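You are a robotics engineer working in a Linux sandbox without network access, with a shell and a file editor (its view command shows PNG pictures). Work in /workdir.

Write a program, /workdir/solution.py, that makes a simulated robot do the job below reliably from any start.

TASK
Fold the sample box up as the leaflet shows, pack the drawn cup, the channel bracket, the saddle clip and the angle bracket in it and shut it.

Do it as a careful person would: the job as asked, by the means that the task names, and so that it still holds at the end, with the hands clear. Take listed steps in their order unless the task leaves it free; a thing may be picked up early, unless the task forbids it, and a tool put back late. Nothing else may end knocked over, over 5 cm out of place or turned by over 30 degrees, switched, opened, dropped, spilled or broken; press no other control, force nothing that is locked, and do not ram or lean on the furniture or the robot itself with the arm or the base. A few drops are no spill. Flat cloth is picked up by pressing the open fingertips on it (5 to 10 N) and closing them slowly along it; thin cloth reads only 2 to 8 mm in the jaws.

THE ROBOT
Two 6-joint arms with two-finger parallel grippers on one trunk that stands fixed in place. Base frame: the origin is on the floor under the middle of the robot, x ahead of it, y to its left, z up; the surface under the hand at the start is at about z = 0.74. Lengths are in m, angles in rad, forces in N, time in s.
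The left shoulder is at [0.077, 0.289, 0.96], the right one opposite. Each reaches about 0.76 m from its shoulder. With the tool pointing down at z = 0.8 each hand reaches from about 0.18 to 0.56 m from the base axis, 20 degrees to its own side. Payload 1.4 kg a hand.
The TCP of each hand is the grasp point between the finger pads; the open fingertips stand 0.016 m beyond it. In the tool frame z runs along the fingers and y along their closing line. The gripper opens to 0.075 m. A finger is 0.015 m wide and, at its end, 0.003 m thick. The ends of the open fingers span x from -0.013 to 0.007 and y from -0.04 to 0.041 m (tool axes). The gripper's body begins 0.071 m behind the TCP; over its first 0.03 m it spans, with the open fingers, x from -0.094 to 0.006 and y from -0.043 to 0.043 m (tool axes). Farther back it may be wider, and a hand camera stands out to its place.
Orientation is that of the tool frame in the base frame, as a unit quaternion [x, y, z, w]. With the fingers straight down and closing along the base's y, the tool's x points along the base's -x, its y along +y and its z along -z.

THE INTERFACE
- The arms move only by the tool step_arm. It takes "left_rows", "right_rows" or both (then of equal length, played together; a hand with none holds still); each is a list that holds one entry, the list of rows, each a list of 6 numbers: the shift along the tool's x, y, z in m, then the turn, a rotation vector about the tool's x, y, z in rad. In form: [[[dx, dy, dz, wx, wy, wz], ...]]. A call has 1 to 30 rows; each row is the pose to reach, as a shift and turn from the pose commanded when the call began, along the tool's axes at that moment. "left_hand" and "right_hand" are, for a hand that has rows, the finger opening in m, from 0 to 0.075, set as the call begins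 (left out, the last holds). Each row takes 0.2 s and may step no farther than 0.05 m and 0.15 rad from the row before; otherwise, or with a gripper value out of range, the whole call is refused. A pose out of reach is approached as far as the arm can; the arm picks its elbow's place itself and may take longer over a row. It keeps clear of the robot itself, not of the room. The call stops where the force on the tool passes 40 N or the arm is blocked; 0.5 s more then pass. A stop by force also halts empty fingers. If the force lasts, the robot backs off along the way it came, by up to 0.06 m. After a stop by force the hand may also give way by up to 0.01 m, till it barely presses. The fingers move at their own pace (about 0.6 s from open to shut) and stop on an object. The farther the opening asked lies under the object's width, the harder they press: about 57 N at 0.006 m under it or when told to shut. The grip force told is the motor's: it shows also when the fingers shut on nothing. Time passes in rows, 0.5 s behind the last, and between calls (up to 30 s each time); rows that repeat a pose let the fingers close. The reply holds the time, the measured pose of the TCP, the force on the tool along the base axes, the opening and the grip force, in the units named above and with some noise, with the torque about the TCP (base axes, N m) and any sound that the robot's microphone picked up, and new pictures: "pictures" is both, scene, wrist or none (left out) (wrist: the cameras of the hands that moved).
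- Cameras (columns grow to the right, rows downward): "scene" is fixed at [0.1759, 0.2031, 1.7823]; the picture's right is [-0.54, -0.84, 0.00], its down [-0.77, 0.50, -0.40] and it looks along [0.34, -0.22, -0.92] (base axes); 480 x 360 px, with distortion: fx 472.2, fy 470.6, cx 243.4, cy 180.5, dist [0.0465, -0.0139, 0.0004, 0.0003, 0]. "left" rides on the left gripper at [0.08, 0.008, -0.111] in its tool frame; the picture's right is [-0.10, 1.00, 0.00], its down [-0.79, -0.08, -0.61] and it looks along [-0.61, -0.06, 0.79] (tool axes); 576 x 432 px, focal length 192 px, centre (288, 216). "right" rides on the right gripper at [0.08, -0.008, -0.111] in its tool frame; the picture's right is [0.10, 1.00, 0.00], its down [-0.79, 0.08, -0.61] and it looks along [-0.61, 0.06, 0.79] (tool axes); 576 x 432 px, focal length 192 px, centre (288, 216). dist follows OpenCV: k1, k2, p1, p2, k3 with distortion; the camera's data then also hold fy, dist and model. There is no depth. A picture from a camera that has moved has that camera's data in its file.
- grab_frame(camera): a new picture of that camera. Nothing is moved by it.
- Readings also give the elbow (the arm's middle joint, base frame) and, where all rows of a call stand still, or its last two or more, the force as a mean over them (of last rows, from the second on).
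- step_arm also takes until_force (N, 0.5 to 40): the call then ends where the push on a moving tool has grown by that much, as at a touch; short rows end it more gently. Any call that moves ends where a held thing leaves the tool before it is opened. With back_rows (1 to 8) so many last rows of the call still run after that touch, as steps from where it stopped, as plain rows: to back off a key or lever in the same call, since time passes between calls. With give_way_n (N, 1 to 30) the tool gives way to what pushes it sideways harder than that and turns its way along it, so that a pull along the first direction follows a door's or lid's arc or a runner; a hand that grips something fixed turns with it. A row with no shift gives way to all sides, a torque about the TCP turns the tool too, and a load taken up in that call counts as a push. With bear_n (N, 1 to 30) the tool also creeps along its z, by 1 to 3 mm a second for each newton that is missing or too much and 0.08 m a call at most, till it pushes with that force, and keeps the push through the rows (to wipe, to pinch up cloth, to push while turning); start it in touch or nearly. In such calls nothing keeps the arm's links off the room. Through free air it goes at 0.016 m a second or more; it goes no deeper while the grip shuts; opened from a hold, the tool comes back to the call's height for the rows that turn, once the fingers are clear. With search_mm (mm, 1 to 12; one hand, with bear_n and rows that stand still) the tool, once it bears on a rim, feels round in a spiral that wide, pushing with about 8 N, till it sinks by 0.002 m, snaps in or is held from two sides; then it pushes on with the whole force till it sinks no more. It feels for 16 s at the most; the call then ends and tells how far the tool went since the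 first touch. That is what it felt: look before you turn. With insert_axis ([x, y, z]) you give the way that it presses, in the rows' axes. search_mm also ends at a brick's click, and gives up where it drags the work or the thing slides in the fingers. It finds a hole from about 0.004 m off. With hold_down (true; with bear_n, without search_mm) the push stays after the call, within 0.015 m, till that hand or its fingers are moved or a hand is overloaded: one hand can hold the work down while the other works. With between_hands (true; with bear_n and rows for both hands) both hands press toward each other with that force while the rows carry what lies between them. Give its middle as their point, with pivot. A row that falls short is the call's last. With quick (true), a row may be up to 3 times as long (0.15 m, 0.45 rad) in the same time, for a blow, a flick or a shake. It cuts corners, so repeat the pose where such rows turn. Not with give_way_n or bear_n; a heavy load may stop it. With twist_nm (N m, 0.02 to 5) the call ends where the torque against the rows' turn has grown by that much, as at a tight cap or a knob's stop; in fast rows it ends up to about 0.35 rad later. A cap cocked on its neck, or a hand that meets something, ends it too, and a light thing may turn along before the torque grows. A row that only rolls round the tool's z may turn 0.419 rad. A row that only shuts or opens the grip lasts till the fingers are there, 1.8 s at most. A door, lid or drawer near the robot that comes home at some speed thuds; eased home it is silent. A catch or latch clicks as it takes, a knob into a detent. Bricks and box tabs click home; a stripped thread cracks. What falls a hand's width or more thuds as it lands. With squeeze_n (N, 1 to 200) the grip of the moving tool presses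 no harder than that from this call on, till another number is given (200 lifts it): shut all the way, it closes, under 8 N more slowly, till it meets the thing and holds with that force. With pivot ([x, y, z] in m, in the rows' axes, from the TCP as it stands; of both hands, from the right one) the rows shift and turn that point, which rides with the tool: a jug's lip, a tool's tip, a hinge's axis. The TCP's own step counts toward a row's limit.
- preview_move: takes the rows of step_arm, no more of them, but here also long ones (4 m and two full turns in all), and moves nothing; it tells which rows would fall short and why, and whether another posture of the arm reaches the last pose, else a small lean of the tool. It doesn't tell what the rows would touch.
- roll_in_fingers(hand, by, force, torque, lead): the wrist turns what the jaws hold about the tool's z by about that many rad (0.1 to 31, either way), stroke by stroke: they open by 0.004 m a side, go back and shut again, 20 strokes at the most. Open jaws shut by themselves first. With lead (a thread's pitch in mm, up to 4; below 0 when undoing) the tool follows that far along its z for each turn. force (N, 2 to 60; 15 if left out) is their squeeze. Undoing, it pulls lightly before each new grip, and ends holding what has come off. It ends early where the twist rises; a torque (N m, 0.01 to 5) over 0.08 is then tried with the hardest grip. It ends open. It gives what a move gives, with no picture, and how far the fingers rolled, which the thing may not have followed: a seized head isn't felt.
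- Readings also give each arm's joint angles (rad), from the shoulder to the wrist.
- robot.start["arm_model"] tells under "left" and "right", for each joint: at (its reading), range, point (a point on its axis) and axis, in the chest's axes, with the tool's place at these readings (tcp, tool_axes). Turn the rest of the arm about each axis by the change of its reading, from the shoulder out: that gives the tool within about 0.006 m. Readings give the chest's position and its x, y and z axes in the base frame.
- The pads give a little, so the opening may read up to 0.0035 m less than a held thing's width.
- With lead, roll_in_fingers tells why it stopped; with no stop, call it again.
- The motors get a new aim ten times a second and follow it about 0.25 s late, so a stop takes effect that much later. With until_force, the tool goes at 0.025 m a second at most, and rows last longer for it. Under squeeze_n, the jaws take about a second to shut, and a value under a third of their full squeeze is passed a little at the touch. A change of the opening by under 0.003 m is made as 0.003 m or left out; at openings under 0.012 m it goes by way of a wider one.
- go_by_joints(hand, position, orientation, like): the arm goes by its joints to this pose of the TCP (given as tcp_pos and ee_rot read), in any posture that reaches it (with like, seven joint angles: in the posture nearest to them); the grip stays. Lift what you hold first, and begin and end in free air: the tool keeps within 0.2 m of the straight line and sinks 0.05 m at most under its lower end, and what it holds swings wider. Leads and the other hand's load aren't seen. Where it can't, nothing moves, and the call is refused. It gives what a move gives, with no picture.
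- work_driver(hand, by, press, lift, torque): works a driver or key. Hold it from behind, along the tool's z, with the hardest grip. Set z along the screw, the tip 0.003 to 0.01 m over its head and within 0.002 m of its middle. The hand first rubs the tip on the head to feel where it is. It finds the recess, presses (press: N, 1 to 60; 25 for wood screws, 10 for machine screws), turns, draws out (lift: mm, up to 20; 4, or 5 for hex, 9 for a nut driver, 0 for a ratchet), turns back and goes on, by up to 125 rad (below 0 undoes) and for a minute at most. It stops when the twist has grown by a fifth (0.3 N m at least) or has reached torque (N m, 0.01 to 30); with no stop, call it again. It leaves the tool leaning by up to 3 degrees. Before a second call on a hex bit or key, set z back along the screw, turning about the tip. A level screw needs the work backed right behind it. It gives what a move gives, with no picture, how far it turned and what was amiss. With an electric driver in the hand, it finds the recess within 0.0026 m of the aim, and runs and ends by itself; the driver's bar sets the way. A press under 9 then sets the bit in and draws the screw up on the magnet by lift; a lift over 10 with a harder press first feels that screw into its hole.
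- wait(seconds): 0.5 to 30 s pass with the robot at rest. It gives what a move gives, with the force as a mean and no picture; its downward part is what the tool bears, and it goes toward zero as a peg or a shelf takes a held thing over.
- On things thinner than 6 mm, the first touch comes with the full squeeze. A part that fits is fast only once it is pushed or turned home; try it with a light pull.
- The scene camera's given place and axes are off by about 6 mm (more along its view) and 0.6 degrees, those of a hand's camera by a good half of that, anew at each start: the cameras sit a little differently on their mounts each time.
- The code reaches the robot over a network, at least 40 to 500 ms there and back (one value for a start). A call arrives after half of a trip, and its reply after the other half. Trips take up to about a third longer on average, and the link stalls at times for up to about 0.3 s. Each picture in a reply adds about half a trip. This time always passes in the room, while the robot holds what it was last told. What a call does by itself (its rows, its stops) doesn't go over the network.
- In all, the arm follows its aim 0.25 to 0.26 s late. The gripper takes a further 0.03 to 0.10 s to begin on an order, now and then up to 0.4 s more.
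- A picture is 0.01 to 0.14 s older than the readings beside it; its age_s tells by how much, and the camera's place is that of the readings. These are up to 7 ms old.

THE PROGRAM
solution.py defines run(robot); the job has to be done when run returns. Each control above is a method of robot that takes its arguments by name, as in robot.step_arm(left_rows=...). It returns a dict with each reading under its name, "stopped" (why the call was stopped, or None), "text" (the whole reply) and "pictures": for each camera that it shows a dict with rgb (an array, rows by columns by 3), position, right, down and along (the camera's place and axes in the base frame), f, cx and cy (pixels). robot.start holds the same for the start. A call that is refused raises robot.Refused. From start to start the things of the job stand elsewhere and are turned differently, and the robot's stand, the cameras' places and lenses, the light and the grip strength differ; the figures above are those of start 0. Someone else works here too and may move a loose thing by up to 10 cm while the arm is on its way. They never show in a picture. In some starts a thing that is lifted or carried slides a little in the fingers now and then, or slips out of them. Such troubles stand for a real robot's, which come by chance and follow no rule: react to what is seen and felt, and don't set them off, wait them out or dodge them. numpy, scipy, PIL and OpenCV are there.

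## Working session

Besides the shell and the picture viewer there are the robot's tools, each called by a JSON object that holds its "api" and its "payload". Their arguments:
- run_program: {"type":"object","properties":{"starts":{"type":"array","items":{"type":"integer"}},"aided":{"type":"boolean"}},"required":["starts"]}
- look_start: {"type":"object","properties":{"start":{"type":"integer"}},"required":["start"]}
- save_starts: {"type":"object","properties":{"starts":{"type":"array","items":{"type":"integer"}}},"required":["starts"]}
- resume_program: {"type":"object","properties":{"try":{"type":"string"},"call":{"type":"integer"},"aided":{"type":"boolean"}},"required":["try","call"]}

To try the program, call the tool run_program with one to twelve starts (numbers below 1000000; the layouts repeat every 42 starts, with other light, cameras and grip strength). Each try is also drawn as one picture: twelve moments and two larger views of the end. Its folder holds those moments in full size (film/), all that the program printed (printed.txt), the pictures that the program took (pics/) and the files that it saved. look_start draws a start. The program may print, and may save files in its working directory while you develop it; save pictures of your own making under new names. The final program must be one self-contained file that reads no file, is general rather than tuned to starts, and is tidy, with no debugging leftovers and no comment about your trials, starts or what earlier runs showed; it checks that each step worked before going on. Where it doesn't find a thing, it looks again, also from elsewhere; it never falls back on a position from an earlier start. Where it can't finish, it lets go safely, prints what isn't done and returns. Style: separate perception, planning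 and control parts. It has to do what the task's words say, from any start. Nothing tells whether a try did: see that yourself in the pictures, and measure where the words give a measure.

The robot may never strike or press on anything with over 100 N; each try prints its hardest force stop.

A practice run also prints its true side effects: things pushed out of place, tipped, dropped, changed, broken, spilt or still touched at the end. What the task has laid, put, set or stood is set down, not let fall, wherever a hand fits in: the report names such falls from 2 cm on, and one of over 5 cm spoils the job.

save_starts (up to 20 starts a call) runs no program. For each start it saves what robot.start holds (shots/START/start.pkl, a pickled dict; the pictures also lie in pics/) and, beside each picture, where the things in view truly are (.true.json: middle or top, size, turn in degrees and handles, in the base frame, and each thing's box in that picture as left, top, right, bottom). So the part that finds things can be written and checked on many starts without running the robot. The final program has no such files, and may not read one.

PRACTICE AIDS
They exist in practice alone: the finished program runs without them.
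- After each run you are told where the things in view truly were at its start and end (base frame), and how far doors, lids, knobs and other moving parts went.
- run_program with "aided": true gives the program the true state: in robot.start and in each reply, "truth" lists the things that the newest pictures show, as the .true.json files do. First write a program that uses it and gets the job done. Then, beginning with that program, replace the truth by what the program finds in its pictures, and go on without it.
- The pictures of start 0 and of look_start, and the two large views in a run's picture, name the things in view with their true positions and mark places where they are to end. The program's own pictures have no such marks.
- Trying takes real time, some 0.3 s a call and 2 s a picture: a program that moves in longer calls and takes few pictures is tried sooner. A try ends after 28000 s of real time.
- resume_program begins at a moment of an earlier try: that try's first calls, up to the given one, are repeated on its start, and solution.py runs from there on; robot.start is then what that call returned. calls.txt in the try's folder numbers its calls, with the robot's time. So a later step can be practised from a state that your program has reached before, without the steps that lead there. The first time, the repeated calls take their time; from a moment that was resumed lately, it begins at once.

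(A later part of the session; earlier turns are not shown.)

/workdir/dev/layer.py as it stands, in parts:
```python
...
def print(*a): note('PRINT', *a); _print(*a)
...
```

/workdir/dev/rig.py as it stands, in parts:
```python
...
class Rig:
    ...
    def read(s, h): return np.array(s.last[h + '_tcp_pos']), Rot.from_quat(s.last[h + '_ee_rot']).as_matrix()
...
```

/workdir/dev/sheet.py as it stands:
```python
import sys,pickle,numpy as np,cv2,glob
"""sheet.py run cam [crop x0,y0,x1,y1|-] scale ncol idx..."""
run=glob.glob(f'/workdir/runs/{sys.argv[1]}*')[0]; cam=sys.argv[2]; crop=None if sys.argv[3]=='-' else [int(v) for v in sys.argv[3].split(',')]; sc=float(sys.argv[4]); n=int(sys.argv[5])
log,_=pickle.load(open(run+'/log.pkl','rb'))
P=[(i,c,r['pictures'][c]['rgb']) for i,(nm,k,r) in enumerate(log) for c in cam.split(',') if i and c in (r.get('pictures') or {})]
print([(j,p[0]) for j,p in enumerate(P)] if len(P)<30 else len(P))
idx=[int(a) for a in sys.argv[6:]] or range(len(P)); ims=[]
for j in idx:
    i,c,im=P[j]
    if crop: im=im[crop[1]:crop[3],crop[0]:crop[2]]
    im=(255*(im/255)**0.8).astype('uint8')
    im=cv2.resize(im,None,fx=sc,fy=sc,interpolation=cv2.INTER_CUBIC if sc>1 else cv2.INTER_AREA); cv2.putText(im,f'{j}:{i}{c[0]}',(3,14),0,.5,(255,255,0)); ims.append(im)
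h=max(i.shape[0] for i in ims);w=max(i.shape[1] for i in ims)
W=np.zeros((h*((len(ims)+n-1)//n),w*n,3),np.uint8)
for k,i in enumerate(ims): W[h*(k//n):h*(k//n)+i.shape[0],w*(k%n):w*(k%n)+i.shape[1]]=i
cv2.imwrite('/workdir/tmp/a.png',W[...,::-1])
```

```bash
cd /workdir; python3 tmp/sheet.py 074; md5sum solution.py tmp/final_v2.py runs/074_start233331/solution.py; grep -n "truth\|pickle\|open(\|^import\|^from\|print(" solution.py; cat runs/074_start*/printed.txt | grep -v "^The box is folded" | cut -c1-150
```

```text
1bc19fdde242ccab218279f6e273b276  solution.py
1bc19fdde242ccab218279f6e273b276  tmp/final_v2.py
1bc19fdde242ccab218279f6e273b276  runs/074_start233331/solution.py
11:import itertools
12:import re
13:from functools import cached_property
15:import cv2
16:import numpy as np
17:from scipy.spatial.transform import Rotation
786:    def is_open(self, place):
864:    return [part for part in fits if part.match > 0.3 and table.is_open(part.middle)]
1855:        print('Not done: ' + ', '.join(title for title, _ in steps) + '.' if steps else 'The box is folded, packed and shut.')
1863:                print(f'Trying to {title}: {trouble}')
Trying to fold up the sides: stopped in row 1 (right hand): the arm was blocked; the commanded pose is now the measured one
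Trying to turn in the front ears: stopped in row 2 (left hand): the force on the tool passed its limit at 40 N (the readings are from after the stop);
Trying to fold the wings and the flap: the far wing does not stay up
Trying to fold the wings and the flap: stopped in row 4 (left hand): the force on the tool passed its limit at 40 N (the readings are from after the s
Trying to fold up the sides: stopped in row 4 (left hand): the arm was blocked (hand on something outside); the commanded pose is now the measured one
Trying to turn in the front ears: stopped in row 3 (left hand): the force on the tool passed its limit at 40 N (the readings are from after the stop);
Trying to fold the wings and the flap: the finger slips off the edge of the card
```

View /workdir/tmp/in074.png

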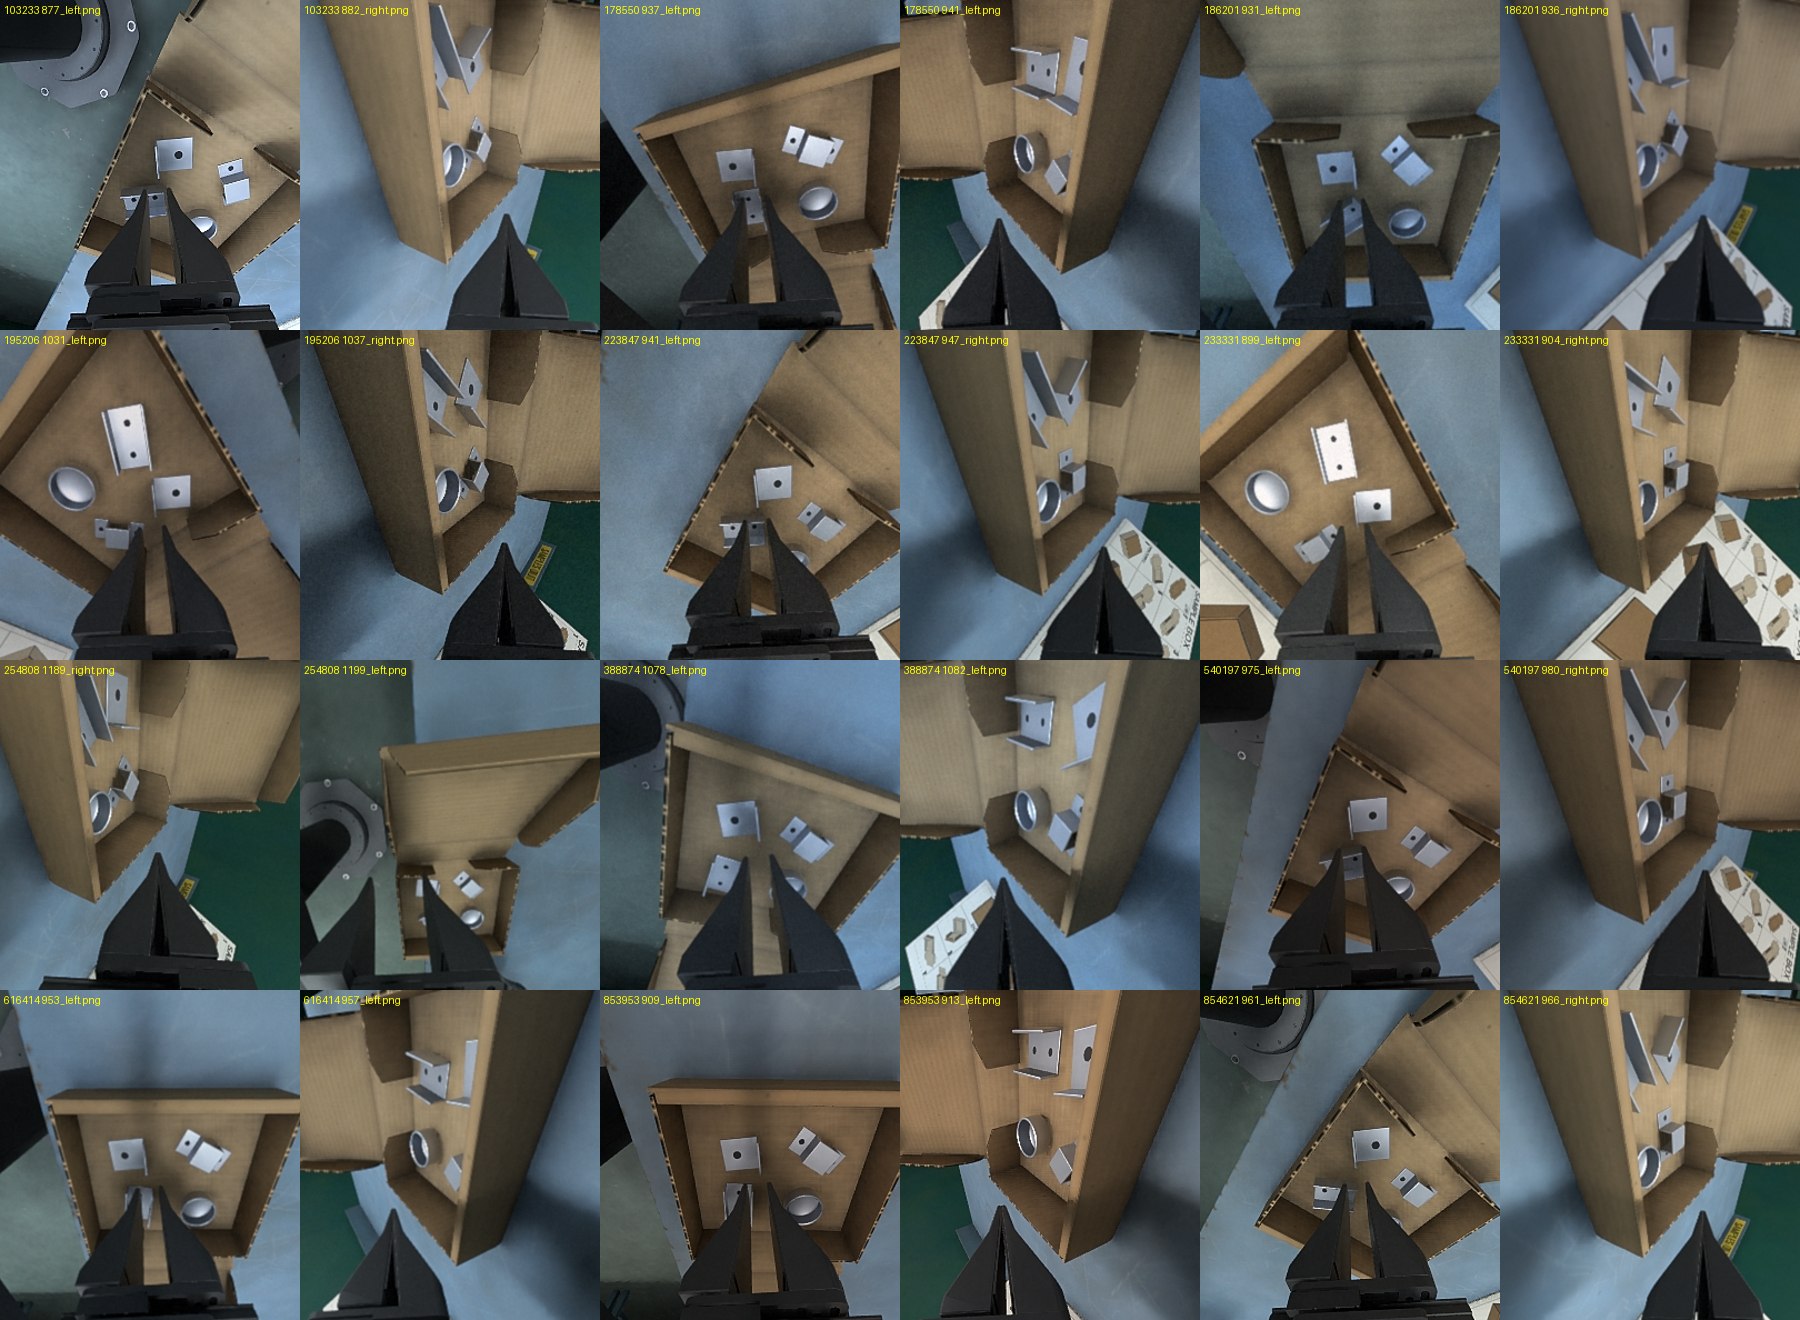

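View /workdir/tmp/shut074.png

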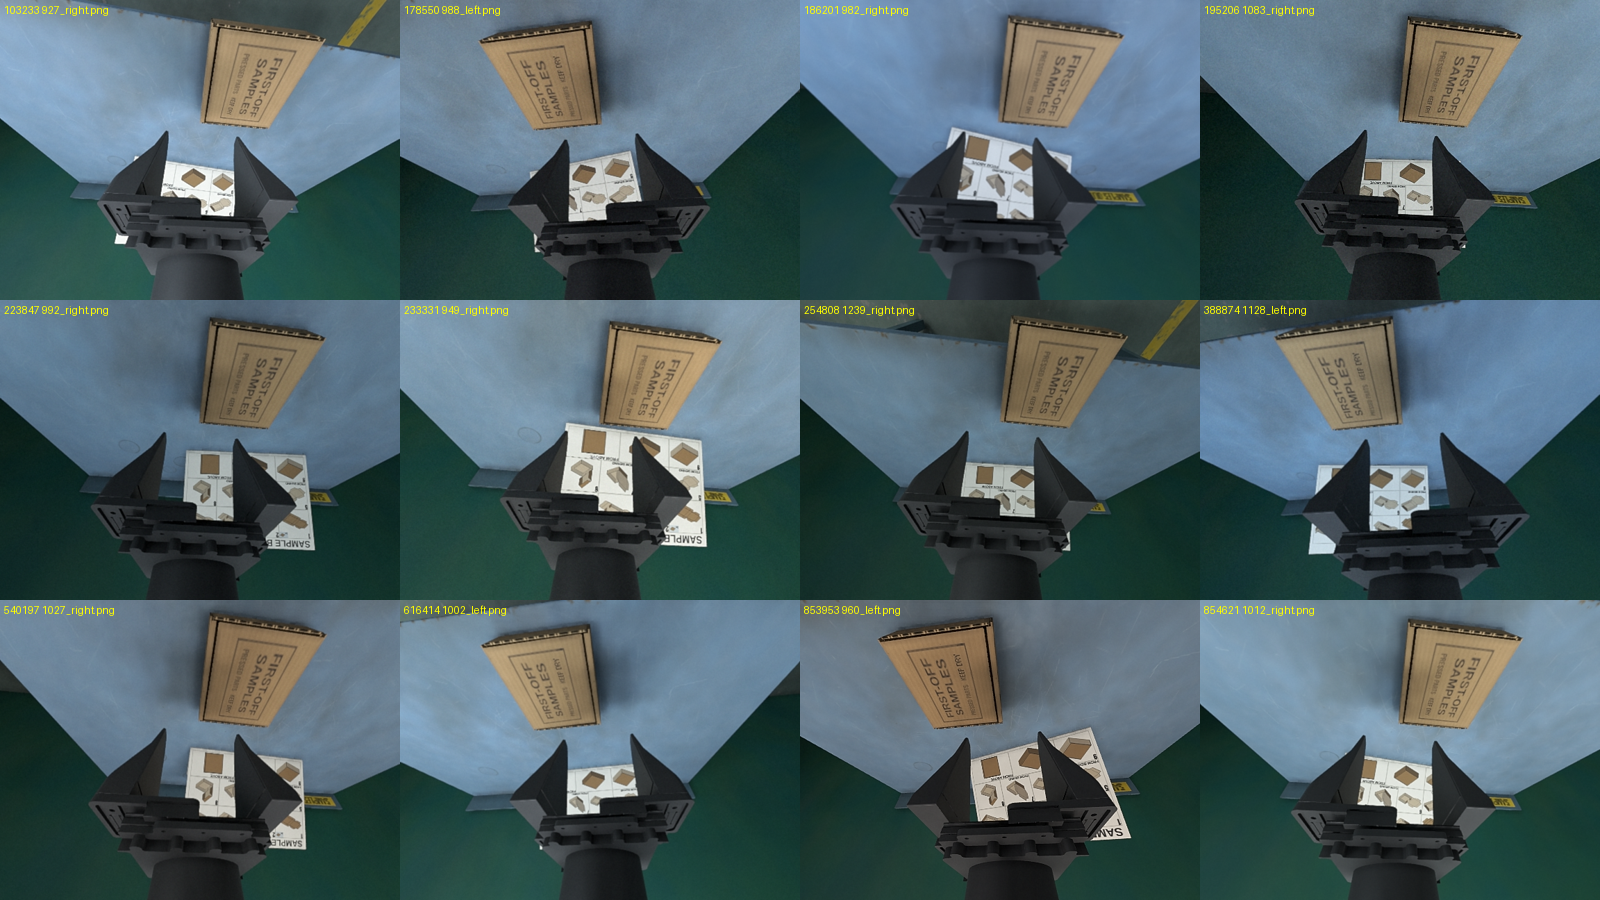

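```bash
cd /workdir && md5sum solution.py tmp/final_v2.py && python3 -c "import ast;ast.parse(open('solution.py').read());print('parses')" && wc -l solution.py
```

```text
1bc19fdde242ccab218279f6e273b276  solution.py
1bc19fdde242ccab218279f6e273b276  tmp/final_v2.py
parses
2358 solution.py
```

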